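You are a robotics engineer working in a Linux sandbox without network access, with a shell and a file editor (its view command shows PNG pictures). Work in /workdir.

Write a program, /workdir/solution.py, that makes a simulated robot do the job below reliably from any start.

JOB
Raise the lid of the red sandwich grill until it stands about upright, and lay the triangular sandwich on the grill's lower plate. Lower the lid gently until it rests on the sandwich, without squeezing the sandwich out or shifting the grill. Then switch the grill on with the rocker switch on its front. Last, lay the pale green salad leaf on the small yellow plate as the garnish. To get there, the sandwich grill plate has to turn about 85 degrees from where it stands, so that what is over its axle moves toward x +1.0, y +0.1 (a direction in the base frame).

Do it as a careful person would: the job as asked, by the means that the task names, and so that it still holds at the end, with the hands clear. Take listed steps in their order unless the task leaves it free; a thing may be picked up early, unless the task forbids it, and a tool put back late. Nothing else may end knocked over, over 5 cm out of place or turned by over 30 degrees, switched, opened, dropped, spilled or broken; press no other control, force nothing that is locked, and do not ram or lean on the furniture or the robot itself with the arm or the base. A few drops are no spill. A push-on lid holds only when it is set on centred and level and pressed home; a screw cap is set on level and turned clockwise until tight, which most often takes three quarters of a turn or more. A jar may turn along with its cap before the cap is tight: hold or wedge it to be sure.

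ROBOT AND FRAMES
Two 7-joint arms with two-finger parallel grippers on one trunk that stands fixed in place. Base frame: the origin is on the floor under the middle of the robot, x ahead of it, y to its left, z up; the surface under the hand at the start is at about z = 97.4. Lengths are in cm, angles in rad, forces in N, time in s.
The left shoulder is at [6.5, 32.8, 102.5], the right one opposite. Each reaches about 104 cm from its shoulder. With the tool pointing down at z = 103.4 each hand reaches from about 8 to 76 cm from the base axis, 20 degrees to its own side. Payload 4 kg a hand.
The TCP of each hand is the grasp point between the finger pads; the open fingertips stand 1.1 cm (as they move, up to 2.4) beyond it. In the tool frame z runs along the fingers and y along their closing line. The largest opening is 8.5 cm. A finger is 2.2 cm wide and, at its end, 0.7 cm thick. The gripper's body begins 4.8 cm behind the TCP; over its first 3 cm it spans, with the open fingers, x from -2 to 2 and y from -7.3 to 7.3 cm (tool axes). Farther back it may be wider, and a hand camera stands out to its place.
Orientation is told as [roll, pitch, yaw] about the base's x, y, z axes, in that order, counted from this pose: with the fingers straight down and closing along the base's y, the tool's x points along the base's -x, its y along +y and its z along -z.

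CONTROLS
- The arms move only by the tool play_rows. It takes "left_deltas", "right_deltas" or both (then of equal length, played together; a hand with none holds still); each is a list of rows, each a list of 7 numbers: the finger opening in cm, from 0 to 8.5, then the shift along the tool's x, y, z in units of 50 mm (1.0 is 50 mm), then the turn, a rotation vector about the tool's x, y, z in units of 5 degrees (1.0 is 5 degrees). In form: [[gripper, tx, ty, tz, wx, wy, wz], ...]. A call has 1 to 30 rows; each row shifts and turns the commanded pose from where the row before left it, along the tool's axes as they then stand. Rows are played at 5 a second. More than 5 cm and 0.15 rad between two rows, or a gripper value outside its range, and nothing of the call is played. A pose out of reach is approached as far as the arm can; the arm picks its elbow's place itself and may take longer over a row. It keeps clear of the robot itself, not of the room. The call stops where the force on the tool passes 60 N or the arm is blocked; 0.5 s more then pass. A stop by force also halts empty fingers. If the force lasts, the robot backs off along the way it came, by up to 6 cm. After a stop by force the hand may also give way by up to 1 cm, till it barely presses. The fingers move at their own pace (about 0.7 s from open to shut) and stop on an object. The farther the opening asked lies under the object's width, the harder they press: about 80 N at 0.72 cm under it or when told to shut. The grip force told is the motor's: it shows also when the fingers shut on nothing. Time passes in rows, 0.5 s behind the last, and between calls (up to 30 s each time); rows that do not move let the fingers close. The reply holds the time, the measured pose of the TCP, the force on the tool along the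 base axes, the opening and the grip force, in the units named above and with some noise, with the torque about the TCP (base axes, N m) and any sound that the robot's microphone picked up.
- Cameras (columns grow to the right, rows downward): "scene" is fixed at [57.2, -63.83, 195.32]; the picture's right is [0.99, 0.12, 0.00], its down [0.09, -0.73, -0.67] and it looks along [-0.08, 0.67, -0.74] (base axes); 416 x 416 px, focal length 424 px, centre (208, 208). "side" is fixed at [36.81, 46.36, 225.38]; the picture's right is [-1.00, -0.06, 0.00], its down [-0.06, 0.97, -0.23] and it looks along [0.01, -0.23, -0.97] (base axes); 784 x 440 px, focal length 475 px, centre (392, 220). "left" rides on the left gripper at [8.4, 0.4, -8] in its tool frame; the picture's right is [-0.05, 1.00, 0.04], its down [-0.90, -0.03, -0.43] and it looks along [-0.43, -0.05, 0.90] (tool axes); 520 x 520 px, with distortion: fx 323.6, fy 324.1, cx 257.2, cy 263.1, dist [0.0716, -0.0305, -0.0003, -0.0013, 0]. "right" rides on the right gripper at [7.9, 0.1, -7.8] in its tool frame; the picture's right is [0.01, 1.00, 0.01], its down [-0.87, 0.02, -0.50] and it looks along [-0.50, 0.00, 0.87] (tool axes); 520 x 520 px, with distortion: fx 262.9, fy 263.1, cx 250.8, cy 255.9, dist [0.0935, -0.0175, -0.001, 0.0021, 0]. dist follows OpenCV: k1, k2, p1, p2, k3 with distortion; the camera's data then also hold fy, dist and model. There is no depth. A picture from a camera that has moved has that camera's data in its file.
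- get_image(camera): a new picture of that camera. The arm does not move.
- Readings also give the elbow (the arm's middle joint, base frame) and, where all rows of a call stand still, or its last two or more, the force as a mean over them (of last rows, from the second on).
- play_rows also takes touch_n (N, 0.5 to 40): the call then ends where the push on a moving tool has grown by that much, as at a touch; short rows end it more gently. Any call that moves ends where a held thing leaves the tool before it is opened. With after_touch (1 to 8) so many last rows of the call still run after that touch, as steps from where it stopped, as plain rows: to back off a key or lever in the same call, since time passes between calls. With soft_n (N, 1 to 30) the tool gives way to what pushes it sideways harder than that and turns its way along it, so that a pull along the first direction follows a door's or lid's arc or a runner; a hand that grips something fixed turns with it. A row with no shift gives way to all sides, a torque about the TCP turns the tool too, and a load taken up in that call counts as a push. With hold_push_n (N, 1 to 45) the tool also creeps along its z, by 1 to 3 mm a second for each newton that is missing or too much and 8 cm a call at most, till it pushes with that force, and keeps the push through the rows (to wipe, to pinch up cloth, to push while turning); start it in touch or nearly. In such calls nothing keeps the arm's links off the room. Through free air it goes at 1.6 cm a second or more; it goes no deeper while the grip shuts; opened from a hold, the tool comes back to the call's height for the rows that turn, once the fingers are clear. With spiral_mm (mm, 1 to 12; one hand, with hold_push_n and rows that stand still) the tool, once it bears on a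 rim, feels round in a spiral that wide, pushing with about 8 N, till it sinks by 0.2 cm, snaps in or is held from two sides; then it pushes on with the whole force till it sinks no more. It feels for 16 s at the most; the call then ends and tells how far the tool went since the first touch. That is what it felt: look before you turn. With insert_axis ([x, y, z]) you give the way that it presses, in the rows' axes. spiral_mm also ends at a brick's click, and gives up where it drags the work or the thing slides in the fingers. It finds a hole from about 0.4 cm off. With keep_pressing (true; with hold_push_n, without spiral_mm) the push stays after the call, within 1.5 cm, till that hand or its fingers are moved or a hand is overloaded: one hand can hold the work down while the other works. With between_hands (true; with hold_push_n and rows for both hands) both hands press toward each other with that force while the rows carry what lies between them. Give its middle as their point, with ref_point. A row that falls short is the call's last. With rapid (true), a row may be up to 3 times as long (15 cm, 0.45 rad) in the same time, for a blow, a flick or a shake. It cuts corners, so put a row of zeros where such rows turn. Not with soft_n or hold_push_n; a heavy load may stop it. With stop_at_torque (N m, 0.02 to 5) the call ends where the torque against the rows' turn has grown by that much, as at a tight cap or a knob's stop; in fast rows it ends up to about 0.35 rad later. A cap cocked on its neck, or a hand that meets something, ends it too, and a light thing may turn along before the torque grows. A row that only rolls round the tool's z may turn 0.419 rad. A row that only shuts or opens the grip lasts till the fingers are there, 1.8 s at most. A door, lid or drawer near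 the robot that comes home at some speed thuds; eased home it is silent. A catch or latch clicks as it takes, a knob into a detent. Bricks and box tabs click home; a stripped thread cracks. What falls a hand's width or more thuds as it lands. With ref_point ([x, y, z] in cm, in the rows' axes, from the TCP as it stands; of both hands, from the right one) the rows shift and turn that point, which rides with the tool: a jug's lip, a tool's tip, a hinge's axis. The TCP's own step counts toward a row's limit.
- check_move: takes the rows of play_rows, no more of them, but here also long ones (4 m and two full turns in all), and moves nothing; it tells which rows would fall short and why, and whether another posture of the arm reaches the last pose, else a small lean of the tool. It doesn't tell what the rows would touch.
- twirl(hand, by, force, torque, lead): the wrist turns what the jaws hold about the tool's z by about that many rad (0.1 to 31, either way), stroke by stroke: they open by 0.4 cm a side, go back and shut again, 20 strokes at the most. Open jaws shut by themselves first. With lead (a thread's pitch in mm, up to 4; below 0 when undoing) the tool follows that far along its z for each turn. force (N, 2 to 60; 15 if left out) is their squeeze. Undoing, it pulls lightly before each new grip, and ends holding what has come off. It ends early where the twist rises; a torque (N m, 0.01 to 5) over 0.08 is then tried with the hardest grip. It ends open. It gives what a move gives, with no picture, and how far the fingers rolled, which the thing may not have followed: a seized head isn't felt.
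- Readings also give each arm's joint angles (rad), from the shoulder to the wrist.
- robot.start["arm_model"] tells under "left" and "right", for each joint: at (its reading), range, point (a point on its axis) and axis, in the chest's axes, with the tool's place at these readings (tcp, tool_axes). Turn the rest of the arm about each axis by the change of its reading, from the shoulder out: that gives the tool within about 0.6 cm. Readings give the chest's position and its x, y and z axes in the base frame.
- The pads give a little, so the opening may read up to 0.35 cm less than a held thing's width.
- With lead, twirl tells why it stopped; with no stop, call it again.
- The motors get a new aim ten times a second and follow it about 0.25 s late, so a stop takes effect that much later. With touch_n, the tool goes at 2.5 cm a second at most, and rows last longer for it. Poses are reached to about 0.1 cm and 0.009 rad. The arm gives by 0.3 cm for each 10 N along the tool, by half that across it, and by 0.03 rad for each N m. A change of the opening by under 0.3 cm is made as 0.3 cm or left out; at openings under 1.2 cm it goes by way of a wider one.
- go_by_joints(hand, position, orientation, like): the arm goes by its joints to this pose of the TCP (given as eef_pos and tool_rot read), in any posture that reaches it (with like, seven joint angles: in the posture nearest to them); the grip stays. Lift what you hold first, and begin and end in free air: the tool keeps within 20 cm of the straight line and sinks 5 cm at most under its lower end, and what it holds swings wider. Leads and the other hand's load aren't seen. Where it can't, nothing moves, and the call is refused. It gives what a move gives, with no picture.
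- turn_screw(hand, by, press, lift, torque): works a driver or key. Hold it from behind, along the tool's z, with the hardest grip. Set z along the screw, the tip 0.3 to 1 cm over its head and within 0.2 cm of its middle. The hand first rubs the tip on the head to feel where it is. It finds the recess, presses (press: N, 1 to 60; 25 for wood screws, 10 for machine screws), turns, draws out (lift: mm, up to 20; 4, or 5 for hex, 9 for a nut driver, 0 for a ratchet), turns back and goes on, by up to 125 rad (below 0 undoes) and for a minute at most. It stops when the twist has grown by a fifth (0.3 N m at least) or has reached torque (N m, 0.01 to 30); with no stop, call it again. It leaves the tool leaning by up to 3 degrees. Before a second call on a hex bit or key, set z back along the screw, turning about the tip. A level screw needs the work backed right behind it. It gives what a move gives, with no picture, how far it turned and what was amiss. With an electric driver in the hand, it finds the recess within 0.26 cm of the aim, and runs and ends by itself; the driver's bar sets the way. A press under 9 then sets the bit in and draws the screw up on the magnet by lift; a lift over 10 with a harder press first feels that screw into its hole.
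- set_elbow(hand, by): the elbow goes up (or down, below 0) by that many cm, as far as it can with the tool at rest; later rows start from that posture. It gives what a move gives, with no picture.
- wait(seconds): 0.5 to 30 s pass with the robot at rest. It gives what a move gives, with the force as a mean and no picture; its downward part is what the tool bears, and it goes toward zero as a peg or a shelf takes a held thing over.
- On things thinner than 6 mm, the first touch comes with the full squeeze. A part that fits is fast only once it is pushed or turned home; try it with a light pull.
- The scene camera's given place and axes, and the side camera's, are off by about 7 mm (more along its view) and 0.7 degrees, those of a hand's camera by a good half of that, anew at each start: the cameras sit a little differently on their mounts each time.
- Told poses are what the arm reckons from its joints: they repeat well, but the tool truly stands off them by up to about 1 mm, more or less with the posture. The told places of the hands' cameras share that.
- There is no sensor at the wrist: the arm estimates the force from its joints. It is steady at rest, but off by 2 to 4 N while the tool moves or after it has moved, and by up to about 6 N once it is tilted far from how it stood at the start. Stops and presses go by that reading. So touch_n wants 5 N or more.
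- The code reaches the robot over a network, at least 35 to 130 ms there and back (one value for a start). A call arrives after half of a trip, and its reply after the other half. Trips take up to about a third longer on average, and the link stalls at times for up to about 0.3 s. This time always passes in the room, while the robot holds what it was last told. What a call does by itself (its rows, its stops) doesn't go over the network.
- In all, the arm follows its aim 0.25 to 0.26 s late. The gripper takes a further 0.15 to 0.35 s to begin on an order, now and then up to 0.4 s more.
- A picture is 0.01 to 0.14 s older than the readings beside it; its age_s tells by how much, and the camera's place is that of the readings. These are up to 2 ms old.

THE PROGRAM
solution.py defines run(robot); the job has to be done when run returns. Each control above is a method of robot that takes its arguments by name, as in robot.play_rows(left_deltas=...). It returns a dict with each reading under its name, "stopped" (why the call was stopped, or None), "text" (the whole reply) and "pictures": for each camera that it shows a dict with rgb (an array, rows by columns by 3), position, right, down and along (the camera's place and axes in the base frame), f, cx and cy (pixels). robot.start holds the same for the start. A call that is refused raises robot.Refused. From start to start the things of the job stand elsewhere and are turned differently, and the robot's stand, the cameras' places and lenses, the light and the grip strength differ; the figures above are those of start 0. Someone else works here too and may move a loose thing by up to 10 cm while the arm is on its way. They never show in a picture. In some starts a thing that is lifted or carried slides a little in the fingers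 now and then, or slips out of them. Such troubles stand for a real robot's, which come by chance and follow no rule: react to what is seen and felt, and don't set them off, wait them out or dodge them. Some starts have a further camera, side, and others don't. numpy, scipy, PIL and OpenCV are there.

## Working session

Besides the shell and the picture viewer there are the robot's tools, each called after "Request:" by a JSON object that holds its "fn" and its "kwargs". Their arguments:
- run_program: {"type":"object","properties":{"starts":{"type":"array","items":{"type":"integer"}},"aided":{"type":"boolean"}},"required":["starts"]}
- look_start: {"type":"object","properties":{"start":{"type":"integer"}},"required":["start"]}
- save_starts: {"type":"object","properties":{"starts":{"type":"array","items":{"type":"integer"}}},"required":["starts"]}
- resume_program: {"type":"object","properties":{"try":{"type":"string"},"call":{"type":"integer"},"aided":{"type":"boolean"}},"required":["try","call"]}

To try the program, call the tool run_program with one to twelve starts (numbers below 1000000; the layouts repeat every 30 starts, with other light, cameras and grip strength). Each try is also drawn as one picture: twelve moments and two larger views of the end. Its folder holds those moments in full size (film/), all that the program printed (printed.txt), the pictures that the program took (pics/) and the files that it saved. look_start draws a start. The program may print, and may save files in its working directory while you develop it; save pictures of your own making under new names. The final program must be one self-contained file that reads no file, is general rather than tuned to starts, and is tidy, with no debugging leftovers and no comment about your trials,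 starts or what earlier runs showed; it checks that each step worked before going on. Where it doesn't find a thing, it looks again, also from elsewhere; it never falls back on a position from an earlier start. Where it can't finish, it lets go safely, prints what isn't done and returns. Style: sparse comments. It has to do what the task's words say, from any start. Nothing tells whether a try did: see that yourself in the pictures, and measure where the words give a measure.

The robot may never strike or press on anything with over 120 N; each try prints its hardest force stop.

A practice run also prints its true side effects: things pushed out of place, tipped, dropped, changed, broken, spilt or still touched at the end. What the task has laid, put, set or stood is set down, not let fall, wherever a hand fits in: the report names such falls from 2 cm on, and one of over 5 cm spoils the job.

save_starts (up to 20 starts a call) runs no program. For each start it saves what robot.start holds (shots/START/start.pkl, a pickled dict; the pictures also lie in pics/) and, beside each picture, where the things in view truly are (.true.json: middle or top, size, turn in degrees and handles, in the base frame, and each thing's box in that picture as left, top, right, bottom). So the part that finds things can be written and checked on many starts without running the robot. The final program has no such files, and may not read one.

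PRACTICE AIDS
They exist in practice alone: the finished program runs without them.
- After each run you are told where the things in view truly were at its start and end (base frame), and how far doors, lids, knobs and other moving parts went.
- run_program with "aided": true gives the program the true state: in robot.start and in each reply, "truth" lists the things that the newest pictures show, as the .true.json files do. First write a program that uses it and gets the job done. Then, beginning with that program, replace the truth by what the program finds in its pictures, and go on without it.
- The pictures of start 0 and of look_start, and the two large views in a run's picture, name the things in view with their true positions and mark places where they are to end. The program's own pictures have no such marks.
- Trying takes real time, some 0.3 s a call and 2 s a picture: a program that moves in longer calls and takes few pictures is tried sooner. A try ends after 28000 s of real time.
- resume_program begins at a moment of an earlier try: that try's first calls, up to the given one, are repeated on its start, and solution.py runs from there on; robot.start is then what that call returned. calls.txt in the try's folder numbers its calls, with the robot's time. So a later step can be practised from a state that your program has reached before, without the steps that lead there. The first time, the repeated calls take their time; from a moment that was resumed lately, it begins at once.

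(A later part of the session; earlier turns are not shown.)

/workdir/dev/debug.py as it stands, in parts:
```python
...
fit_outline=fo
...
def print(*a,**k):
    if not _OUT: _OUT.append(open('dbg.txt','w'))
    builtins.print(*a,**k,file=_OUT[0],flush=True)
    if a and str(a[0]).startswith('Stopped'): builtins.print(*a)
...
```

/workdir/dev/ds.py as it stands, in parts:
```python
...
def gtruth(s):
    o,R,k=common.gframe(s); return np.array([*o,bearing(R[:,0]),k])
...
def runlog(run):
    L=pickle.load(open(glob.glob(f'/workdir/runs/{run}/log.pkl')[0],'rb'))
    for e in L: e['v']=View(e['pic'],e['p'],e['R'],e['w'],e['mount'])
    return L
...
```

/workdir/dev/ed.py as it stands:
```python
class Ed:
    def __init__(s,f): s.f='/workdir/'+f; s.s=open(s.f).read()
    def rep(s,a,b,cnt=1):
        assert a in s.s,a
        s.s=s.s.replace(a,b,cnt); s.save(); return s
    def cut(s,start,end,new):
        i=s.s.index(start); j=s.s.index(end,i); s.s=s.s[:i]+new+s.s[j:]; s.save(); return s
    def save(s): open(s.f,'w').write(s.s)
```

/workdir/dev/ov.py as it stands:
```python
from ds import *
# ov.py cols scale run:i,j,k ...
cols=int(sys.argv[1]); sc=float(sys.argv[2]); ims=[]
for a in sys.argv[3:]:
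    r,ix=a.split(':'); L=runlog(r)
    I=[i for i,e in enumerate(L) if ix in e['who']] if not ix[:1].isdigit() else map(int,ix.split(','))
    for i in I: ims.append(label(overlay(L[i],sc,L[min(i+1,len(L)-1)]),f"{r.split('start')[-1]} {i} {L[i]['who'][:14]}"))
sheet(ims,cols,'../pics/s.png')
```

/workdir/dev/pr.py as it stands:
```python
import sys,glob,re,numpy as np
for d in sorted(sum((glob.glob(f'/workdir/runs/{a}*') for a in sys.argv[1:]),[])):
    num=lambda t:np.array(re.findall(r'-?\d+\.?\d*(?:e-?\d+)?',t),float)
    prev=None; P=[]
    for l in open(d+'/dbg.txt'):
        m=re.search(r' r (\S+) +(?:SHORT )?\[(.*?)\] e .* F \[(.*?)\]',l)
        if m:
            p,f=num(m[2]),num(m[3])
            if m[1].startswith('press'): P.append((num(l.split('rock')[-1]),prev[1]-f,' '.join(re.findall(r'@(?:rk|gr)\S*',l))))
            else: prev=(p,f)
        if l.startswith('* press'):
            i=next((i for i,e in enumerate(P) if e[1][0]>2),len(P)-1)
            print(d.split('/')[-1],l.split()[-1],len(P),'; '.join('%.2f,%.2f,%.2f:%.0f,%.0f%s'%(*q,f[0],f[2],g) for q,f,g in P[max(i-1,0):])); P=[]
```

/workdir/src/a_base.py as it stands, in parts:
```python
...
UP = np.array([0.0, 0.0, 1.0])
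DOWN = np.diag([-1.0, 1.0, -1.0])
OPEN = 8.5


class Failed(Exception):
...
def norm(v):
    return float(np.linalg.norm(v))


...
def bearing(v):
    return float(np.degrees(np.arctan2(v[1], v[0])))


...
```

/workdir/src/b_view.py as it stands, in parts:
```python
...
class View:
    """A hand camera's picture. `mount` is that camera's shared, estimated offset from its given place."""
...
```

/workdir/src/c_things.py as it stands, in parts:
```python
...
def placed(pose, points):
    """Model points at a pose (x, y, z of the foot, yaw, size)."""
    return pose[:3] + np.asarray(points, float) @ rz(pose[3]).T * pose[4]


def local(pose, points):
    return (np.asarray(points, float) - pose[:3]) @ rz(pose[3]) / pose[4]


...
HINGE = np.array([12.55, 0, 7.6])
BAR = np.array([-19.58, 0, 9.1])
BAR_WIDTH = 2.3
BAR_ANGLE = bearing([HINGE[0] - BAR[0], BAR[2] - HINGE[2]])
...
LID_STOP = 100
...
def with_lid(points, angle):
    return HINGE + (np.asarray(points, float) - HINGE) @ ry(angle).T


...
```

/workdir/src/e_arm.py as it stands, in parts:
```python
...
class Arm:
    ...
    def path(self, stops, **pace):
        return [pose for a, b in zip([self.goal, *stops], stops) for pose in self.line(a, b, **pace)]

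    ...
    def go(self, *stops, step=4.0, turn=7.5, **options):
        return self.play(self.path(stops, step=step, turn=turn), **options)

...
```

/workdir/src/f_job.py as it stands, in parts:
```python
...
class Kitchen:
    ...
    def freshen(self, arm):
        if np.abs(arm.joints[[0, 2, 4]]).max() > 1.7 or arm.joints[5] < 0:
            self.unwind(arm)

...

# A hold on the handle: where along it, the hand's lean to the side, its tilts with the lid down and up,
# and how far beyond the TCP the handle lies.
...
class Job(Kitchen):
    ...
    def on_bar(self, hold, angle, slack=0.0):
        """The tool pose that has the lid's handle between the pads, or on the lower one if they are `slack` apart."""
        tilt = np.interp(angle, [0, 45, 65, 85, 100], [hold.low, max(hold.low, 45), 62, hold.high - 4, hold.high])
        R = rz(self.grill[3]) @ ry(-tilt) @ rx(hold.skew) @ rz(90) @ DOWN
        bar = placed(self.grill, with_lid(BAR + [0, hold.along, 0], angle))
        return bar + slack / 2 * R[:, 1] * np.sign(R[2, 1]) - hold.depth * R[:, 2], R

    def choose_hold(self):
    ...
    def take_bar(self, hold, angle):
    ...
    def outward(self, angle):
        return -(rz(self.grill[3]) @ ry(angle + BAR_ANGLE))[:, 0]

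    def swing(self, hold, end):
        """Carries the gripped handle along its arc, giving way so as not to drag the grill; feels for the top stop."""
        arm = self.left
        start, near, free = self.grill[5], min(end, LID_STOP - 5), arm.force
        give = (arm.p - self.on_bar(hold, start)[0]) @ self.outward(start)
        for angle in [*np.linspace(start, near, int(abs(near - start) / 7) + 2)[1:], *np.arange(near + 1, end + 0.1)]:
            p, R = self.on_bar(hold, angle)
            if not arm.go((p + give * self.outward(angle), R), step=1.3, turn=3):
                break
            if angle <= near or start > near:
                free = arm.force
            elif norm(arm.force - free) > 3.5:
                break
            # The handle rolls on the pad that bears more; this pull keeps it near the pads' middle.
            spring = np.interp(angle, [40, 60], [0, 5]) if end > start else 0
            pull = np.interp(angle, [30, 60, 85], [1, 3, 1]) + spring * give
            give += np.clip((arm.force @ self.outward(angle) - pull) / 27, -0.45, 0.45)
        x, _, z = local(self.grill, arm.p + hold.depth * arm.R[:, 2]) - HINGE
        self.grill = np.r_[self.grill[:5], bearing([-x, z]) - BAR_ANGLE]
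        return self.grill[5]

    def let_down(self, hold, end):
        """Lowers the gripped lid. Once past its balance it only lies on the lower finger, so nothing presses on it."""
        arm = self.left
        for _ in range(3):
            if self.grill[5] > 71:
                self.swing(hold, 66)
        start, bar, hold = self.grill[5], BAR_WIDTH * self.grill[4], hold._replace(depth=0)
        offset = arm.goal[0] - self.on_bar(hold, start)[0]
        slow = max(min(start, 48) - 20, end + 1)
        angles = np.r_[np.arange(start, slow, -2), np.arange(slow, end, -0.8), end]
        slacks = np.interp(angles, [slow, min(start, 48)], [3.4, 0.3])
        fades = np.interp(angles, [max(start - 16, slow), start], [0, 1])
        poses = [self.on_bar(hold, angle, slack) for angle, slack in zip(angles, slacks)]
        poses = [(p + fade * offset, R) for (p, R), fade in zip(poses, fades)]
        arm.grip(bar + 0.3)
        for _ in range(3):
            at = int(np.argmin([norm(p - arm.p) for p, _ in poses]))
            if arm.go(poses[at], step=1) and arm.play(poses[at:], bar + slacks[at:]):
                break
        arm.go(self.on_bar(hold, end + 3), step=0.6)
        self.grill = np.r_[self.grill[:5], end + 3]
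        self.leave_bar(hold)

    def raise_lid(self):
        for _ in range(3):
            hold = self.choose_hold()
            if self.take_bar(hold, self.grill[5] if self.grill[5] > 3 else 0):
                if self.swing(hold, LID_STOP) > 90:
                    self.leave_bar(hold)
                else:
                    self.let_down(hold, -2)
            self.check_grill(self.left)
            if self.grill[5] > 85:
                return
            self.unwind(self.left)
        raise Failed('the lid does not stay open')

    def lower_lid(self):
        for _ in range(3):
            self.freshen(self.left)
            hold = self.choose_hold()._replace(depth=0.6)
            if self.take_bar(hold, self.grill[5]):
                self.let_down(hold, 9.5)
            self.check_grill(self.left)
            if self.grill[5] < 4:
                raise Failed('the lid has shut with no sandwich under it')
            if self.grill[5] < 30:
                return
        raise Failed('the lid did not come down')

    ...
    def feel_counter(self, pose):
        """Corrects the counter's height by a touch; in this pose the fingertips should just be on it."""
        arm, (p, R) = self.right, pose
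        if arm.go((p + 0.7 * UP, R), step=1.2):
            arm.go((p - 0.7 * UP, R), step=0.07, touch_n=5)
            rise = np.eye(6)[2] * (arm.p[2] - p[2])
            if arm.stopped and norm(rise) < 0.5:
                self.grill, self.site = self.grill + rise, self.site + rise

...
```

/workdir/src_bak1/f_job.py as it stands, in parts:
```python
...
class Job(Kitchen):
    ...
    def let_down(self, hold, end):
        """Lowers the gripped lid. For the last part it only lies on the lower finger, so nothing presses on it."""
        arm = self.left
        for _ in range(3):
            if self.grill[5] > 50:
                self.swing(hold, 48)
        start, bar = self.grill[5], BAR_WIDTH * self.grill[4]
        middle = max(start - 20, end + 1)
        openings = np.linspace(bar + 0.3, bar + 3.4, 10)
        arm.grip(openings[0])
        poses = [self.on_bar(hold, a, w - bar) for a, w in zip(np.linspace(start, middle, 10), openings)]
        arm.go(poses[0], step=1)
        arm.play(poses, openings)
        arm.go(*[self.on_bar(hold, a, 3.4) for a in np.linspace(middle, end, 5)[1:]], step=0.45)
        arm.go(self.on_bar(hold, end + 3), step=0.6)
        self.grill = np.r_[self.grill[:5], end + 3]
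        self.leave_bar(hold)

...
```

Request:
{"fn": "run_program", "kwargs": {"starts": [1,9,28,29], "aided": true}}

```text
start 1: the program ran to its end; ended at 313 s after 184 calls; force stops 0; side effects: none; picture: runs/023_start1/film.png
truly, at the start (base frame, cm): sandwich grill plate middle [63.6, 11.9, 104.5], turned to -0.0 degrees (shut 0.0, open 100.0); sandwich middle [38.9, 21.6, 97.1], turned -18.0 degrees; sandwich grill switch middle [51.5, 0.7, 97.7], turned to -7.0 degrees (shut -7.0, open 7.0); endive leaf middle [44.0, 8.2, 95.5], turned 55.0 degrees; used plate middle [37.9, -14.9, 95.8], turned -125.0 degrees; rice cup middle [32.2, -36.7, 99.2], turned -68.0 degrees; rice cooker heat dial middle [51.4, -27.5, 100.2], turned to 210.0 degrees (shut 210.0, open 0.0); toaster oven temperature dial middle [53.8, 45.4, 114.9], turned to 0.0 degrees (shut 0.0, open 270.0); toaster oven timer dial middle [53.8, 45.4, 104.5], turned to 0.0 degrees (shut 0.0, open 270.0); rice cooker lid middle [65.0, -27.8, 117.2], turned -91.0 degrees; rice cooker middle [65.0, -27.8, 104.7], turned -91.0 degrees; popping corn cup middle [54.5, -56.0, 99.2], turned -45.0 degrees; can cupboard drawer middle [48.7, 29.5, 79.6], slid to 0.0 (shut 0.0, open 42.6); bread roll middle [41.8, 66.3, 97.2]; sandwich grill middle [66.1, 11.9, 98.3], turned -91.0 degrees; toaster oven door middle [55.8, 68.4, 109.7], turned to -0.0 degrees (shut 0.0, open 88.0)
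truly, at the end (base frame, cm): sandwich grill plate middle [64.5, 11.9, 107.6], turned to 12.4 degrees (shut 0.0, open 100.0); sandwich middle [62.5, 10.7, 102.9]; sandwich grill switch middle [51.5, 0.7, 97.6], turned to 7.0 degrees (shut -7.0, open 7.0); endive leaf middle [37.7, -14.7, 96.3], turned 54.0 degrees; used plate middle [37.9, -14.9, 95.8], turned -125.0 degrees; toaster oven temperature dial middle [53.8, 45.4, 114.9], turned to 0.0 degrees (shut 0.0, open 270.0); rice cup middle [32.2, -36.7, 99.2], turned -68.0 degrees; rice cooker heat dial middle [51.4, -27.5, 100.2], turned to 210.0 degrees (shut 210.0, open 0.0); rice cooker lid middle [65.0, -27.8, 117.2], turned -91.0 degrees; toaster oven timer dial middle [53.8, 45.4, 104.5], turned to 0.0 degrees (shut 0.0, open 270.0); rice cooker middle [65.0, -27.8, 104.7], turned -91.0 degrees; popping corn cup middle [54.5, -56.0, 99.2], turned -45.0 degrees; sandwich grill middle [66.1, 11.9, 98.3], turned -91.0 degrees; can cupboard drawer middle [48.7, 29.5, 79.6], slid to 0.0 (shut 0.0, open 42.6); toaster oven door middle [55.8, 68.4, 109.7], turned to -0.0 degrees (shut 0.0, open 88.0); bread roll middle [41.9, 66.2, 97.6], turned -53.0 degrees
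truly, parts that move: sandwich grill plate turns from 0 (shut) to 100 (open) degrees: -0 at the start, -0 to 100 on the way, 12.4 at the end; sandwich grill switch turns from -7 (shut) to 7 (open) degrees: -7 at the start, -7 to 7 on the way, 7 at the end; rice cooker heat dial turns from 210 (shut) to 0 (open) degrees: 210 at the start, 210 to 210 on the way, 210 at the end; toaster oven temperature dial turns from 0 (shut) to 270 (open) degrees: 0 at the start, 0 to 0 on the way, 0 at the end; toaster oven timer dial turns from 0 (shut) to 270 (open) degrees: 0 at the start, 0 to 0 on the way, 0 at the end; can cupboard drawer slides from 0 (shut) to 426 (open) mm: 0 at the start, 0 to 0 on the way, 0 at the end; toaster oven door turns from 0 (shut) to 88 (open) degrees: -0 at the start, -0 to -0 on the way, -0 at the end

start 9: the program ran to its end; ended at 285 s after 158 calls; force stops 0; side effects: none; picture: runs/023_start9/film.png
truly, at the start (base frame, cm): sandwich grill plate middle [66.6, 5.8, 96.4], turned to -0.0 degrees (shut 0.0, open 100.0); sandwich middle [50.5, 41.1, 89.6], turned 165.0 degrees; sandwich grill switch middle [55.2, -4.3, 90.1], turned to -7.0 degrees (shut -7.0, open 7.0); endive leaf middle [37.3, -0.7, 88.1], turned -63.0 degrees; used plate middle [39.7, -23.2, 88.3], turned -93.0 degrees; toaster oven temperature dial middle [58.5, 36.9, 106.0], turned to 0.0 degrees (shut 0.0, open 270.0); rice cup middle [38.9, -39.4, 91.5], turned -137.0 degrees; rice cooker heat dial middle [54.3, -30.3, 92.5], turned to 210.0 degrees (shut 210.0, open 0.0); toaster oven timer dial middle [58.5, 36.9, 96.5], turned to 0.0 degrees (shut 0.0, open 270.0); rice cooker lid middle [66.8, -30.9, 108.2], turned -93.0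 degrees; rice cooker middle [66.8, -30.9, 96.6], turned -93.0 degrees; toaster oven door middle [60.9, 58.0, 101.3], turned to -0.0 degrees (shut 0.0, open 88.0); popping corn cup middle [58.3, -55.8, 91.5], turned -97.0 degrees; bread roll middle [40.2, 63.7, 89.7]; can cupboard drawer middle [53.4, 22.3, 73.5], slid to 0.0 (shut 0.0, open 39.3)
truly, at the end (base frame, cm): sandwich grill plate middle [67.4, 5.7, 99.1], turned to 11.9 degrees (shut 0.0, open 100.0); sandwich middle [65.8, 7.1, 94.9]; sandwich grill switch middle [55.2, -4.3, 90.1], turned to 7.0 degrees (shut -7.0, open 7.0); endive leaf middle [39.6, -23.0, 88.7], turned -139.0 degrees; used plate middle [39.7, -23.2, 88.3], turned -93.0 degrees; toaster oven temperature dial middle [58.5, 36.9, 106.0], turned to 0.0 degrees (shut 0.0, open 270.0); rice cup middle [38.9, -39.4, 91.5], turned -137.0 degrees; rice cooker lid middle [66.8, -30.9, 108.2], turned -93.0 degrees; toaster oven timer dial middle [58.5, 36.9, 96.5], turned to 0.0 degrees (shut 0.0, open 270.0); rice cooker heat dial middle [54.3, -30.3, 92.5], turned to 210.0 degrees (shut 210.0, open 0.0); rice cooker middle [66.8, -30.9, 96.6], turned -93.0 degrees; toaster oven door middle [60.9, 58.0, 101.3], turned to -0.0 degrees (shut 0.0, open 88.0); grocery carton middle [70.5, -12.2, 145.4], turned -90.0 degrees
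truly, parts that move: sandwich grill plate turns from 0 (shut) to 100 (open) degrees: -0 at the start, -0 to 100 on the way, 11.9 at the end; sandwich grill switch turns from -7 (shut) to 7 (open) degrees: -7 at the start, -7 to 7 on the way, 7 at the end; toaster oven temperature dial turns from 0 (shut) to 270 (open) degrees: 0 at the start, 0 to 0 on the way, 0 at the end; rice cooker heat dial turns from 210 (shut) to 0 (open) degrees: 210 at the start, 210 to 210 on the way, 210 at the end; toaster oven timer dial turns from 0 (shut) to 270 (open) degrees: 0 at the start, 0 to 0 on the way, 0 at the end; toaster oven door turns from 0 (shut) to 88 (open) degrees: -0 at the start, -0 to -0 on the way, -0 at the end; can cupboard drawer slides from 0 (shut) to 393 (open) mm: 0 at the start, 0 to 0 on the way, 0 at the end

start 28: the program ran to its end; ended at 246 s after 144 calls; force stops 0; side effects: none; picture: runs/023_start28/film.png
truly, at the start (base frame, cm): sandwich grill plate middle [62.5, 4.8, 94.4], turned to -0.0 degrees (shut 0.0, open 100.0); sandwich middle [43.9, 21.0, 87.7], turned -19.0 degrees; sandwich grill switch middle [51.2, -5.0, 88.2], turned to -7.0 degrees (shut -7.0, open 7.0); endive leaf middle [37.0, 4.3, 86.3], turned 29.0 degrees; used plate middle [38.2, -22.6, 86.6], turned -134.0 degrees; toaster oven temperature dial middle [54.6, 35.3, 103.8], turned to 0.0 degrees (shut 0.0, open 270.0); rice cup middle [34.0, -40.4, 89.6], turned -132.0 degrees; toaster oven timer dial middle [54.6, 35.3, 94.5], turned to 0.0 degrees (shut 0.0, open 270.0); rice cooker heat dial middle [50.3, -30.4, 90.5], turned to 210.0 degrees (shut 210.0, open 0.0); rice cooker lid middle [62.5, -31.1, 105.9], turned -93.0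 degrees; rice cooker middle [62.5, -31.1, 94.6], turned -93.0 degrees; toaster oven door middle [57.0, 56.0, 99.1], turned to -0.0 degrees (shut 0.0, open 88.0); bread roll middle [45.5, 54.3, 87.8]; popping corn cup middle [52.4, -54.4, 89.6], turned -36.0 degrees; can cupboard drawer middle [49.5, 21.1, 71.9], slid to 0.0 (shut 0.0, open 38.5)
truly, at the end (base frame, cm): sandwich grill plate middle [63.2, 4.8, 97.0], turned to 11.7 degrees (shut 0.0, open 100.0); sandwich middle [62.1, 3.7, 92.9]; sandwich grill switch middle [51.2, -5.0, 88.2], turned to 7.0 degrees (shut -7.0, open 7.0); endive leaf middle [38.4, -22.2, 87.0], turned 17.0 degrees; used plate middle [38.2, -22.6, 86.6], turned -134.0 degrees; toaster oven temperature dial middle [54.6, 35.3, 103.8], turned to 0.0 degrees (shut 0.0, open 270.0); rice cooker lid middle [62.5, -31.1, 105.9], turned -93.0 degrees; toaster oven timer dial middle [54.6, 35.3, 94.5], turned to 0.0 degrees (shut 0.0, open 270.0); rice cooker heat dial middle [50.3, -30.4, 90.5], turned to 210.0 degrees (shut 210.0, open 0.0); rice cup middle [34.0, -40.4, 89.6], turned -132.0 degrees; rice cooker middle [62.5, -31.1, 94.6], turned -93.0 degrees; toaster oven door middle [57.0, 56.0, 99.1], turned to -0.0 degrees (shut 0.0, open 88.0); bread roll middle [45.4, 54.2, 88.2], turned -149.0 degrees; popping corn cup middle [52.4, -54.4, 89.6], turned -36.0 degrees
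truly, parts that move: sandwich grill plate turns from 0 (shut) to 100 (open) degrees: -0 at the start, -0 to 100 on the way, 11.7 at the end; sandwich grill switch turns from -7 (shut) to 7 (open) degrees: -7 at the start, -7 to 7 on the way, 7 at the end; toaster oven temperature dial turns from 0 (shut) to 270 (open) degrees: 0 at the start, 0 to 0 on the way, 0 at the end; toaster oven timer dial turns from 0 (shut) to 270 (open) degrees: 0 at the start, 0 to 0 on the way, 0 at the end; rice cooker heat dial turns from 210 (shut) to 0 (open) degrees: 210 at the start, 210 to 210 on the way, 210 at the end; toaster oven door turns from 0 (shut) to 88 (open) degrees: -0 at the start, -0 to -0 on the way, -0 at the end; can cupboard drawer slides from 0 (shut) to 385 (open) mm: 0 at the start, 0 to 0 on the way, 0 at the end

start 29: the program ran to its end; ended at 264 s after 153 calls; force stops 0; side effects: none; picture: runs/023_start29/film.png
truly, at the start (base frame, cm): sandwich grill plate middle [72.0, 5.9, 109.7], turned to -0.0 degrees (shut 0.0, open 100.0); sandwich middle [47.0, 32.6, 102.1], turned -26.0 degrees; endive leaf middle [46.6, 3.2, 100.4], turned 38.0 degrees; used plate middle [42.3, -21.6, 100.8], turned 34.0 degrees; rice cup middle [44.4, -39.9, 104.3], turned -108.0 degrees; rice cooker heat dial middle [56.9, -34.1, 105.3], turned to 210.0 degrees (shut 210.0, open 0.0); toaster oven timer dial middle [63.9, 41.0, 109.8], turned to 0.0 degrees (shut 0.0, open 270.0); toaster oven temperature dial middle [63.9, 41.0, 120.5], turned to 0.0 degrees (shut 0.0, open 270.0); popping corn cup middle [56.5, -56.7, 104.3], turned -87.0 degrees; rice cooker middle [71.0, -35.2, 110.0], turned -94.0 degrees; rice cooker lid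 middle [71.0, -35.2, 122.9], turned -94.0 degrees; can cupboard drawer middle [57.7, 24.9, 84.1], slid to 0.0 (shut 0.0, open 44.1); toaster oven door middle [67.3, 64.6, 115.2], turned to -0.0 degrees (shut 0.0, open 88.0); bread roll middle [50.1, 74.0, 102.2]
truly, at the end (base frame, cm): sandwich grill plate middle [72.9, 5.8, 113.1], turned to 12.9 degrees (shut 0.0, open 100.0); sandwich middle [70.9, 4.6, 108.1]; sandwich grill switch middle [58.9, -5.0, 102.7], turned to 7.0 degrees (shut -7.0, open 7.0); endive leaf middle [42.3, -21.4, 101.3], turned 32.0 degrees; used plate middle [42.3, -21.6, 100.8], turned 34.0 degrees; rice cup middle [44.4, -39.9, 104.3], turned -108.0 degrees; rice cooker heat dial middle [56.9, -34.1, 105.3], turned to 210.0 degrees (shut 210.0, open 0.0); toaster oven temperature dial middle [63.9, 41.0, 120.5], turned to 0.0 degrees (shut 0.0, open 270.0); toaster oven timer dial middle [63.9, 41.0, 109.8], turned to 0.0 degrees (shut 0.0, open 270.0); rice cooker lid middle [71.0, -35.2, 122.9], turned -94.0 degrees; rice cooker middle [71.0, -35.2, 110.0], turned -94.0 degrees; popping corn cup middle [56.5, -56.7, 104.3], turned -87.0 degrees; can cupboard drawer middle [57.7, 24.9, 84.1], slid to 0.0 (shut 0.0, open 44.1)
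truly, parts that move: sandwich grill plate turns from 0 (shut) to 100 (open) degrees: -0 at the start, -0 to 100 on the way, 12.9 at the end; rice cooker heat dial turns from 210 (shut) to 0 (open) degrees: 210 at the start, 210 to 210 on the way, 210 at the end; toaster oven timer dial turns from 0 (shut) to 270 (open) degrees: 0 at the start, 0 to 0 on the way, 0 at the end; toaster oven temperature dial turns from 0 (shut) to 270 (open) degrees: 0 at the start, 0 to 0 on the way, 0 at the end; can cupboard drawer slides from 0 (shut) to 441 (open) mm: 0 at the start, 0 to 0 on the way, 0 at the end; toaster oven door turns from 0 (shut) to 88 (open) degrees: -0 at the start, -0 to -0 on the way, -0 at the end; sandwich grill switch turns from -7 (shut) to 7 (open) degrees: -7 at the start, -7 to 7 on the way, 7 at the end
```

```bash
cd /workdir; python3 dev/sm.py 023; python3 dev/pr.py 023 | cut -c1-330
```

```text
023_start1 g[ 0.06  0.03 -0.11] yaw0.1 k0.5 m0.98 H0,0,42,90,0 
   !58 l swing<raise_lid<_run_code< SHORT stopped in row 4 (left hand): the held thing left the tool @lid77.4 bar-0.0,-2.5
    top82 top66 J H0,0,42,90,0 
   !114 l swing<raise_lid<_run_code< SHORT stopped in row 3 (left hand): the held thing left the tool @lid90.8 bar-0.1,-2.3
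    top95 bar0.0[-2.5,0.4] sa:t20h-18w162 sa:t20h-20w160 sa:t20h-23w157 w6.56/3.9 H0,0,42,90,0 top66 bar0.5[-0.9,0.8] pr:t55h19w109 L30 L34 pr:t40h9w149 BRACE L61 PT5 L232 J le:t30h-35w325 
    F ['13@59:swing<let_', '10@46:swing<rais', '10@60:swing<let_'] qmax [2.  0.8 2.4 2.2 2.1 1.7 2. ] q6min -0.3
023_start28 no-sa g[ 0.24 -0.08 -0.33] yaw0.1 k1.5 m0.97 H0,0,42,90,0 top96 bar0.1[0.1,1.6] w8.46/0.1 sa:t20h-19w161 w6.04/3.0 H0,0,42,90,0 top66 bar0.0[-0.9,0.0] pr:t50h7w127 L57 L60 pr:t55h7w137 BRACE L53 PT4 L252 le:t10h-73w287 
    F ['9@59:swing<rais', '9@60:swing<rais', '9@62:swing<rais'] qmax [1.7 0.8 2.4 2.4 2.4 1.7 1.9] q6min -0.5
023_start29 no-sa g[ 0.09  0.01 -0.03] yaw0.1 k0.4 m0.98 H6,-8,42,90,0 top99 bar0.1[-0.4,0.8] w8.46/0.1 sa:t30h-26w154 w6.83/3.7 H6,-8,42,90,0 top66 bar0.4[-1.2,0.9] pr:t45h6w146 L49 L52 pr:t45h6w146 BRACE L50 PT12 L250 J le:t10h-52w308 
    F ['12@200:press<<lam', '10@201:press<<lam', '8@63:swing<rais'] qmax [1.7 0.8 2.4 2.1 0.8 1.7 1.9] q6min 0.1
023_start9 no-sa g[-0.08 -0.11  0.45] yaw-0.3 k0.6 m0.9 H0,0,42,90,0 <64:swing<raise_lid<_r@gr[69.0,5.6,90.9](-93.0,2)> top100 <67:grip<leave_bar<rai@gr[68.9,5.6,90.7](-93.0,0)> bar0.6[0.6,1.8] w8.47/0.1 sa:t40h-15w165 w5.97/3.8 J H0,0,42,90,0 top66 bar0.4[-0.0,0.8] pr:t50h47w147 L65 L68 pr:t55h7w127 
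   !195 r travel<switch_on<_run_code SHORT right hand out of reach, approached as far as the arm can: row 7 (row 7: the arm would meet the robot's body; short by 1.9 cm and 
    J BRACE L38 PT5 L255 J le:t10h27w207 
    F ['7@49:swing<rais', '7@63:swing<rais', '7@223:grip<take_'] qmax [2.1 0.8 2.5 2.3 2.3 1.7 2.8] q6min -0.5
023_start1 True 9 -0.43,-0.04,-0.86:2,2; -0.39,-0.03,-0.81:3,1; -0.34,-0.04,-0.76:4,1@rk-6.5; -0.32,-0.05,-0.77:8,-1@rk-5.3; -0.18,-0.06,-0.82:5,0@rk7.0
023_start28 True 4 -0.47,-0.21,-0.46:1,-1; -0.36,-0.21,-0.52:2,0@rk4.5
023_start29 True 9 -0.59,-0.10,-0.67:1,-1; -0.54,-0.06,-0.66:2,-1; -0.48,-0.04,-0.69:4,-1; -0.47,-0.05,-0.69:6,0; -0.47,-0.05,-0.69:8,-0@rk-6.4; -0.45,-0.04,-0.69:12,-2@rk-5.9; -0.20,-0.07,-0.73:11,-1@rk7.0
023_start9 True 8 -0.44,-0.14,-0.49:2,1; -0.40,-0.14,-0.49:3,1@rk-6.3; -0.24,-0.16,-0.55:4,2@rk7.0
```

```bash
cd /workdir; for s in 1 9 28; do echo $s; grep 'swing<raise\|take_bar<raise' runs/023_start$s/dbg.txt | grep -v travel | head -22 | grep -o 'w[0-9.]*/[0-9.]*\|F \[[^]]*\]\|@lid[-0-9.]*\|bar[-0-9.,]\+' | tr -s ' ' | paste -s -d' ' | sed 's/ w[0-9.]*\// | /g; s/F //g' | cut -c1-900; done
```

```text
1
w4.83/0.0 [ 0.5 1. -2.8] bar-7.7,21.2 | 0.0 [-0.7 0.6 -2.5] bar-0.1,5.0 | 0.1 [-1.2 0.4 -0.9] bar-0.0,-0.1 | 17.1 [ 3.2 0.4 -1.4] bar0.0,-0.1 | 17.9 [-3.1 -0.4 -9.3] @lid6.3 bar0.1,0.0 | 18.0 [-8. 0.4 -6.6] @lid12.9 bar0.0,0.2 | 18.4 [-5.7 -0.3 -6.6] @lid19.8 bar0.0,0.3 | 17.5 [-5.3 0.5 -5.5] @lid26.7 bar0.0,0.2 | 18.4 [-5.3 0.9 -5.6] @lid33.7 bar0.1,0.3 | 18.3 [-3.1 1.1 -6.2] @lid40.6 bar0.0,0.2 | 17.6 [-3.5 0.4 -6. ] @lid47.6 bar0.0,0.0 | 16.8 [-2.4 -2.4 -5.1] @lid54.3 bar-0.0,-0.2 | 17.0 [-4.8 -1.1 -3.8] @lid60.9 bar-0.0,-0.4 | 16.5 [-2.7 -1.5 -5.6] @lid67.2 bar-0.1,-0.7 | 16.8 [-4.4 -2.3 -3. ] @lid73.6 bar-0.0,-0.9 |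 3.0 [-0.3 -0.7 -5.6] @lid77.4 bar-0.0,-2.5 | 0.4 [-0.5 1. -1.9] bar0.0,20.5 | 0.0 [ 0. 0.4 -1.3] bar-0.1,5.1 | 0.1 [ 0.3 0.2 -2. ] bar-0.2,-0.1 | 18.1 [ 2.5 -0.2 0. ] bar0.0,-0.0 | 18.3 [-4.7 -0.2 -7.2] @lid6.1 bar0.1,0.1 | 18.4 [-5.5 -0.4 -7.5] @lid12.8 bar0.0,0.2
9
w4.84/0.0 [0.3 0.4 1. ] bar-7.2,20.8 | 0.1 [-2.6 -0.1 0.1] bar0.3,5.5 | 0.0 [-1.4 -0.5 1.6] bar0.2,0.6 | 24.0 [-2.8 -0.4 1.6] bar0.1,0.5 | 23.3 [-2. -1.4 -4.6] @lid6.7 bar0.1,0.6 | 24.4 [-4.3 1.4 -2.3] @lid13.3 bar0.1,0.7 | 23.8 [-5.2 -0.2 -3.9] @lid20.2 bar0.1,0.9 | 24.9 [-6.9 0.6 -2.6] @lid27.0 bar0.1,1.0 | 24.5 [-6. 0.9 -2.2] @lid34.1 bar0.1,1.1 | 25.0 [-5.2 1.2 0.6] @lid41.1 bar0.1,1.2 | 15.2 [-2.8 1.3 -1.1] @lid48.3 bar0.1,1.3 | 15.8 [-1.4 0.5 -1.6] @lid55.5 bar0.1,1.2 | 15.1 [-4.1 2. 0.6] @lid62.6 bar0.1,1.0 | 15.1 [-4.4 3.5 -0.8] @lid69.7 bar0.0,1.1 | 15.5 [-0.8 2.9 -3.9] @lid77.0 bar0.0,1.2 | 15.8 [-1.6 3.3 -4.8] @lid84.3 bar0.1,1.3 | 16.2 [-2.1 1.9 -5.5] @lid91.4 bar0.0,1.5 | 16.4 [-1.4 2.5 -5.5] @lid98.6 bar0.0,1.7 | 15.8 [-0.5 1.7 -5.8] @lid99.7 bar0.0,1.8 | 15.8 [-3.3 2.9 -5.9] bar0.1,1.7 | 16.1 [-3. 2.2 -5. ] bar0.1,1.7 | 16.4 [-3.7 3.4 -4.8] bar0.1,1.8
28
w4.84/0.1 [0.3 0. 1.8] bar-6.5,18.7 | 0.0 [-0.1 0.4 2.9] bar-0.3,4.8 | 0.1 [-0.6 0.6 2. ] bar-0.3,-0.2 | 13.3 [1.1 1.1 4.8] bar-0.1,-0.1 | 13.5 [-3.8 -1.2 -3.1] @lid6.0 bar-0.0,0.1 | 14.2 [-5.9 0.7 -1.4] @lid13.0 bar-0.0,0.1 | 14.4 [-4.6 -0.2 -1.6] @lid19.8 bar-0.1,0.2 | 14.3 [-5.6 0.2 -0.7] @lid26.7 bar-0.1,0.4 | 14.0 [-2.1 -1.6 -1.2] @lid33.8 bar-0.1,0.5 | 15.2 [-3.4 0.1 0.7] @lid40.9 bar0.0,0.6 | 14.4 [-3.9 0. 0.8] @lid47.9 bar-0.1,0.7 | 15.4 [-5.1 -1. 2.2] @lid55.1 bar-0.1,0.7 | 15.4 [-3.8 -0.4 2.1] @lid62.3 bar-0.1,0.8 | 15.4 [-4.3 0.3 1.4] @lid69.4 bar-0.1,0.8 | 14.9 [-4.1 -0.4 -1.4] @lid76.7 bar-0.1,1.0 | 16.3 [-4.5 -1. -0.9] @lid84.3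 bar-0.1,1.2 | 16.4 [-5. 0.1 -7.9] @lid91.7 bar-0.1,1.4 | 16.2 [-6. -0.6 -6.9] @lid98.7 bar-0.1,1.5 | 15.6 [-5.2 -1. -5.2] @lid99.6 bar-0.1,1.6 | 16.2 [-8.6 0.2 -2.4] bar-0.1,1.6
```

```bash
cd /workdir; grep -A14 '@lid77.0' runs/023_start9/dbg.txt | sed 's/ q \[[^]]*\]//; s/<_run[^ ]*//' | tr -s ' ' | cut -c1-170; grep -m1 -B3 'lid90.8' runs/023_start1/dbg.txt| sed 's/ q \[[^]]*\]//; s/<_run[^ ]*//' | tr -s ' ' | cut -c1-170; grep 'fit find_grill' runs/023_start9/dbg.txt; cd dev; python3 -c "
from ds import *
g=gtruth(9); print(g,[placed(g,with_lid(BAR,a)) for a in (77,84.3,91.4,98.6,100)])"
```

```text
 58 l swing<raise_lid [ 73.86 5.33 123.25] e [ 0.11 0.05 -0.18] w2.09/15.5 F [-0.8 2.9 -3.9] @lid77.0 bar0.0,1.2
 59 l swing<raise_lid [ 77.28 5.16 123.58] e [ 0.08 0.07 -0.19] w2.09/15.8 F [-1.6 3.3 -4.8] @lid84.3 bar0.1,1.3
 60 l swing<raise_lid [ 80.67 5. 123.45] e [ 0.03 0.09 -0.27] w2.09/16.2 F [-2.1 1.9 -5.5] @lid91.4 bar0.0,1.5
 61 l swing<raise_lid [ 84.11 4.83 122.91] e [ 0.08 0.1 -0.37] w2.09/16.4 F [-1.4 2.5 -5.5] @lid98.6 bar0.0,1.7
 62 l swing<raise_lid [ 84.64 4.78 122.77] e [ 0.14 0.07 -0.28] w2.09/15.8 F [-0.5 1.7 -5.8] @lid99.7 bar0.0,1.8
 63 l swing<raise_lid [ 84.96 4.78 122.71] e [-0.01 0.1 -0.13] w2.12/15.8 F [-3.3 2.9 -5.9] bar0.1,1.7
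 64 l swing<raise_lid [ 85.43 4.73 122.53] e [-0. 0.07 -0.1 ] w2.12/16.1 F [-3. 2.2 -5. ] bar0.1,1.7
 64 l swing<raise_lid [ 85.85 4.74 122.41] e [-0.05 0.11 -0.05] w2.12/16.4 F [-3.7 3.4 -4.8] @gr[69.0,5.6,90.9](-93.0,2) bar0.1,1.8
 65 l swing<raise_lid [ 86.41 4.71 122.24] e [ 0.04 0.1 -0.06] w2.12/15.8 F [-2.3 3.5 -4.6] bar0.1,1.7
* swing 100.09010082062537
 67 l grip<leave_bar<raise_lid<_ [ 86.37 4.7 122.29] e [-0. 0.09 -0.01] w4.15/0.0 F [-0.1 -0.6 -0.2] @gr[68.9,5.6,90.7](-93.0,0)
 72 l leave_bar<raise_lid [ 62.51 5.92 118.03] e [ 0.04 0.04 -0. ] w4.15/0.1 F [-1.8 1.3 1.8]
 74 l grip<leave_bar<raise_lid<_ [ 62.51 5.92 118. ] e [ 0.04 0.04 -0.03] w8.47/0.2 F [-1.6 1.1 1.9]
 76 l travel<look<look_at_grill< [ 41.9 8.95 112.82] e [-0.02 0.05 0.07] w8.47/0.1 F [-1. 0.7 1.8]
 VIEW 5 look<look_at_grill<check_g
 109 l swing<raise_lid [ 71.53 11.88 132.62] e [-0.08 0.09 0.11] w2.24/17.4 F [-3.5 -1.1 -4.2] @lid73.9 bar-0.0,-0.6
 111 l swing<raise_lid [ 75.13 11.8 133.28] e [-0.12 0.08 0.27] w2.24/17.3 F [-2.4 -2.7 -3. ] @lid80.0 bar-0.0,-0.8
 112 l swing<raise_lid [ 78.8 11.74 133.6 ] e [-0.12 0.09 0.46] w2.27/22.0 F [-1.8 -4.1 -1. ] @lid86.3 bar-0.1,-1.0
 114 l swing<raise_lid SHORT [ 82.51 11.76 133.48] e [0. 0. 0.] w1.95/1.3 F [-0.2 -1.8 -3. ] stopped in row 3 (left hand): the held thing left the tool; the commanded pos
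   fit find_grill<_ [68.84  5.43 87.81 -2.76  0.92 -0.  ] k0.922 m0.98 v0.49 [-0.18 -0.09  0.01 -0.04  0.02  0.03]
   fit find_grill<_ [68.79  5.54 87.85 -3.04  0.91 -0.  ] k0.910 m0.90 v0.45 [-0.16 -0.11  0.62 -0.05 -0.01  0.23]
[68.87  5.65 87.4  -2.76  0.9 ] [array([ 75.  ,   5.35, 122.86]), array([ 78.67,   5.17, 123.29]), array([ 82.26,   5.  , 123.26]), array([ 85.88,   4.83, 122.77]), array([ 86.57,   4.79, 122.62])]
```

```bash
cd /workdir; grep -m1 -A5 'lid90.8' runs/023_start1/dbg.txt| sed 's/ q \[[^]]*\]//; s/<_run[^ ]*//' | tr -s ' ' | cut -c1-190; grep -m1 -A7 'lid77.4' runs/023_start1/dbg.txt| sed 's/ q \[[^]]*\]//; s/<_run[^ ]*//' | tr -s ' ' | cut -c1-150; grep -h heard runs/*/dbg.txt runs/*/printed.txt | grep -o 'heard[^@]*' | cut -c1-60 | sed 's/ rock.*//' | sort | uniq -c; for d in runs/019* runs/022* runs/023*; do grep -m1 -B1 -A1 '^\* swing' $d/dbg.txt | grep -o '@lid[0-9.]*\|swing [0-9]*\|bar[-0-9.,]\+' | paste -s -d' '; done
```

```text
 114 l swing<raise_lid SHORT [ 82.51 11.76 133.48] e [0. 0. 0.] w1.95/1.3 F [-0.2 -1.8 -3. ] stopped in row 3 (left hand): the held thing left the tool; the commanded pose is now the measure
* swing 94.7360428409542
 115 l grip<leave_bar<raise_lid<_ [ 82.5 11.75 133.39] e [-0.01 -0.01 -0.09] w4.16/0.1 F [-2.2 -1.4 -6.3] @lid100.0
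 120 l leave_bar<raise_lid [ 59.21 12. 127.17] e [-0.05 -0.03 -0.15] w4.16/0.0 F [-0.4 -0.2 -3.4]
 121 l grip<leave_bar<raise_lid<_ [ 59.24 12.01 127.19] e [-0.02 -0.02 -0.13] w8.51/0.1 F [-0.6 -0.4 -3. ]
 124 l travel<look<look_at_grill< [ 36.64 13.75 121.98] e [-0.02 -0.02 -0.03] w8.51/0.0 F [-0.7 0.4 -4.6]
 58 l swing<raise_lid SHORT [ 75.34 11.81 132.8 ] e [0. 0. 0.] w1.98/3.0 F [-0.3 -0.7 -5.6] stopped in row 4 (left hand): the held thing left the tool
* swing 81.55231836889672
 59 l swing<let_down<raise_lid<_ [ 72.69 11.85 132.15] e [ 0.11 0.08 -0.24] w1.98/3.7 F [ 0. 0.5 -13. ] @lid72.8 bar0.0,-2.4
 60 l swing<let_down<raise_lid<_ [ 70.03 11.83 131.18] e [ 0.03 0.01 -0.13] w1.95/2.6 F [-0.2 -1. -9.9] @lid68.0 bar0.1,-2.2
 62 l swing<let_down<raise_lid<_ [ 67.56 11.91 130.01] e [ 0. 0.04 -0.02] w1.95/1.3 F [-2.1 1.2 -8.1] @lid63.5 bar-0.0,-2.2
* swing 65.98578562809274
 63 l grip<let_down<raise_lid<_r [ 67.51 11.88 130.02] e [-0.05 0.01 -0.01] w2.56/1.2 F [-3.3 1. -6. ] @lid62.8 bar0.3,-2.3
 64 l let_down<raise_lid [ 67.62 11.88 130.07] e [-0.01 0.01 -0.09] w2.56/1.0 F [-2.6 1.7 -7.2] bar0.2,-2.4
      5 heard: click
     10 heard: click 
      1 heard: click lf[45.4,-2.2,95.6](-150.0,0)
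      1 heard: click']
@lid99.4 bar-0.1,-0.2 swing 100 @lid100.0
@lid96.9 bar-0.0,-1.0 swing 99 @lid100.0
@lid96.4 bar0.0,-1.9 swing 99 @lid100.0
@lid97.5 bar-0.1,-1.0 swing 99 @lid100.0
@lid77.4 bar-0.0,-2.5 swing 81 @lid72.8 bar0.0,-2.4
bar-0.1,1.6 swing 96
@lid98.2 bar0.1,-0.4 swing 98 @lid100.0
bar0.1,1.7 swing 100
```

```bash
cd /workdir; python3 - <<'E'
import sys; sys.path.insert(0,'dev')
from ed import Ed
e=Ed('src/f_job.py')
e.cut("# A hold on the handle","Grasp =","""# A hold on the handle: where along it, the hand's lean to the side, and its tilts with the lid down and up.
Hold = collections.namedtuple('Hold', 'along skew low high', defaults=[82])
""")
e.rep("hold.depth * R[:, 2], R","PAD_MIDDLE * R[:, 2], R")
e.cut("    def swing(self","    def let_down(",'''    def swing(self, hold, end):
        """Carries the gripped handle along its arc; returns the angle reached.

        Low down the hand gives way, so as not to drag the grill. Higher up it keeps to
        the arc, or the handle would roll off the pads.
        """
        arm, start = self.left, self.grill[5]
        give = (arm.p - self.on_bar(hold, start)[0]) @ self.outward(start)
        for angle in np.linspace(start, end, int(abs(end - start) / 7) + 2)[1:]:
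            p, R = self.on_bar(hold, angle)
            if not arm.go((p + give * self.outward(angle), R), step=1.3, turn=3):
                break
            pull = arm.force @ self.outward(angle) - 1
            if angle > 30:
                give, pull = 0.65 * give, pull - np.clip(pull, -5, 5)
            give += np.clip(pull / 27, -0.45, 0.45)
        x, _, z = local(self.grill, arm.p + PAD_MIDDLE * arm.R[:, 2]) - HINGE
        self.grill = np.r_[self.grill[:5], bearing([-x, z]) - BAR_ANGLE]
        return self.grill[5]

''')
e.rep("start, bar, hold = self.grill[5], BAR_WIDTH * self.grill[4], hold._replace(depth=0)","start, bar = self.grill[5], BAR_WIDTH * self.grill[4]")
e.rep("._replace(depth=0.6)","")
e.rep("if self.swing(hold, LID_STOP) > 90:","if self.swing(hold, LID_STOP - 3) > 90:")
e.rep("""        for _ in range(3):
            self.freshen(self.left)
            hold = self.choose_hold()
            if self.take_bar(hold, self.grill[5]):
""","""        for short in (0, 4, 8, 0):
            self.freshen(self.left)
            self.grill = np.r_[self.grill[:5], LID_STOP - short]
            hold = self.choose_hold()
            if self.take_bar(hold, self.grill[5]):
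""")
e.rep("arm.go((p + 0.7 * UP, R), step=1.2)","arm.go((p + 0.8 * UP, R), step=1.2)").rep("(p - 0.7 * UP, R), step=0.07","(p - 1.3 * UP, R), step=0.075").rep("norm(rise) < 0.5","norm(rise) < 0.7")
Ed('src/a_base.py').rep("OPEN = 8.5\n","OPEN = 8.5\nPAD_MIDDLE = 0.5\n")
E
cd dev; python3 ov.py 3 0.8 023_start9:0,1,2,3,4
```

```text
(no output)
```

View /workdir/pics/s.png

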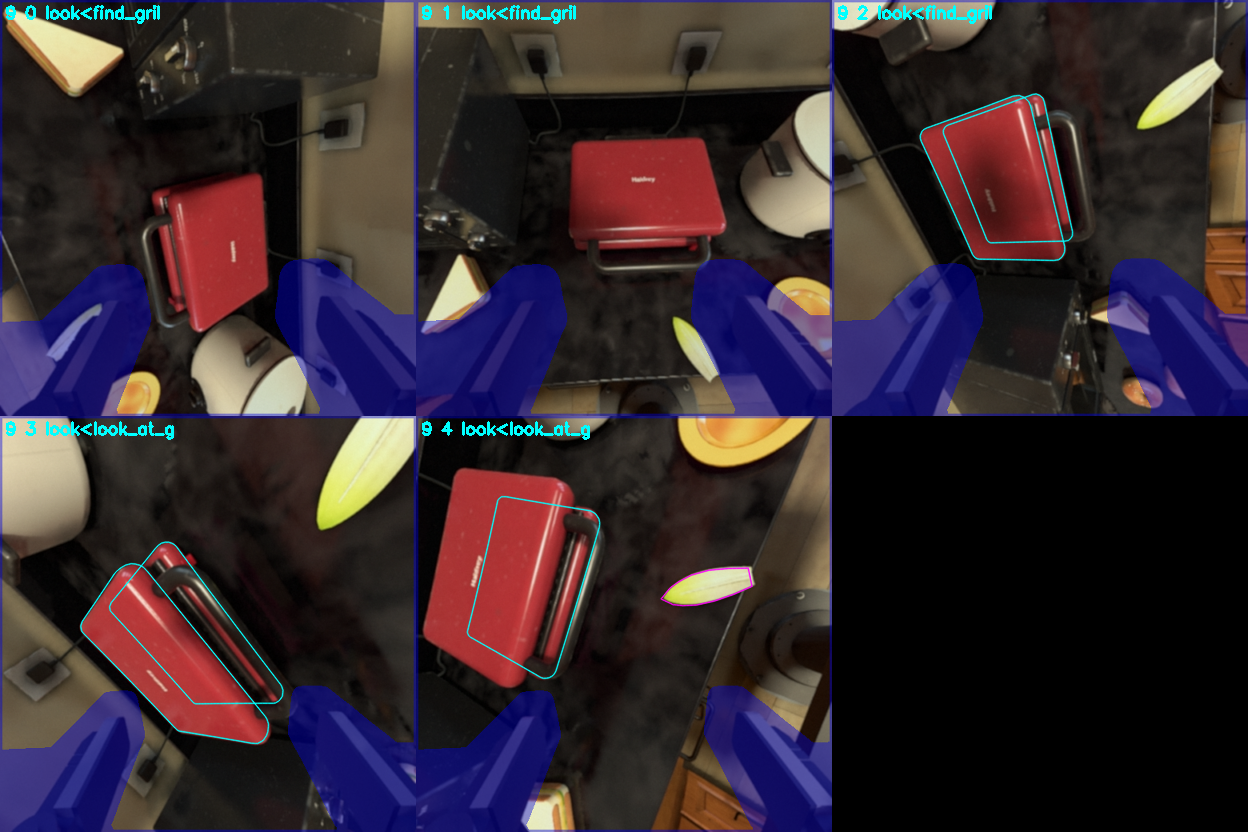

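```bash
cd /workdir/dev; cat > c5.py <<'E'
from ds import *
for r in ['023_start1','023_start9','023_start28','023_start29','019_start8','019_start24','022_start6','016_start22','014_start10','014_start4']:
    L=runlog(r)[:5]; g=gtruth(int(r.split('start')[-1])); out=[]
    for zs in (3,0.02):
        m=np.zeros(6); V=[View(e['pic'],e['p'],e['R'],e['w'],m) for e in L]
        guess=L[3]['grill'].copy()
        if zs<1: guess[2]=g[2]
        p,mt,_=fit_outline(V,View.redness,grill_shape,guess,[3,3,zs,8,.08,.01],(12,6,3),True)
        e=lambda a:((placed(p,with_lid(BAR,a))-placed(g,with_lid(BAR,a)))[[0,2]])
        out.append(f"d{p[:3]-g[:3]} k{100*(p[4]-g[4]):.1f} m{mt:.2f} mz{m[2]:.2f} bar0{e(0)} bar90{e(90)}")
    print(r[9:],' | '.join(out).replace('  ',' '))
E
python3 c5.py
```

```text
1 d[ 0.03 0.09 -0.11] k-0.5 m0.74 mz0.14 bar0[ 0.13 -0.15] bar90[-0.03 -0.3 ] | d[-0.02 0.07 -0. ] k-0.1 m0.71 mz-0.17 bar0[-0.01 -0.01] bar90[-0.03 -0.03]
9 d[-0.07 -0.1  0.43] k0.6 m0.89 mz0.66 bar0[-0.17 0.48] bar90[0.01 0.65] | d[ 0.25 -0.16 0. ] k1.6 m0.85 mz0.52 bar0[-0.06 0.15] bar90[0.47 0.64]
28 d[-0.01 0.  0.15] k1.2 m0.88 mz-0.73 bar0[-0.24 0.26] bar90[0.17 0.63] | d[0.12 0.01 0. ] k1.1 m0.83 mz-0.43 bar0[-0.11 0.1 ] bar90[0.28 0.45]
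29 d[ 0.11 0.01 -0.05] k0.3 m0.98 mz-0.35 bar0[ 0.05 -0.02] bar90[0.16 0.08] | d[ 0.05 0.02 -0. ] k0.2 m0.98 mz-0.34 bar0[0.02 0.01] bar90[0.07 0.06]
8 d[ 0.13 -0.04 -0.22] k-0.4 m0.97 mz-0.84 bar0[ 0.21 -0.26] bar90[ 0.07 -0.39] | d[-0.03 -0.02 -0. ] k-0.5 m0.97 mz-0.99 bar0[ 0.07 -0.05] bar90[-0.09 -0.2 ]
24 d[-0.21 -0.13 -0.23] k0.4 m0.97 mz0.04 bar0[-0.26 -0.2 ] bar90[-0.17 -0.09] | d[-0.37 -0.13 -0. ] k0.1 m0.97 mz-0.13 bar0[-0.39 0.01] bar90[-0.36 0.05]
6 d[-0.19 -0.03 0.16] k0.2 m0.99 mz-0.22 bar0[-0.22 0.17] bar90[-0.16 0.23] | d[-0.08 -0.04 0. ] k0.3 m0.97 mz-0.10 bar0[-0.14 0.03] bar90[-0.04 0.12]
22 d[ 0.03 0.08 -0.01] k-0.5 m0.96 mz-0.26 bar0[ 0.13 -0.06] bar90[-0.04 -0.21] | d[0.02 0.08 0. ] k-0.4 m0.96 mz-0.35 bar0[ 0.1 -0.03] bar90[-0.03 -0.15]
10 d[-0.01 0.18 0.18] k0.0 m0.98 mz0.21 bar0[-0.01 0.18] bar90[-0.01 0.18] | d[0.13 0.18 0. ] k0.1 m0.98 mz0.37 bar0[0.11 0.01] bar90[0.15 0.04]
4 d[ 0.01 -0.06 0.08] k0.5 m0.98 mz-0.08 bar0[-0.09 0.13] bar90[0.09 0.3 ] | d[ 0.09 -0.06 0. ] k0.8 m0.97 mz-0.12 bar0[-0.08 0.08] bar90[0.21 0.34]
```

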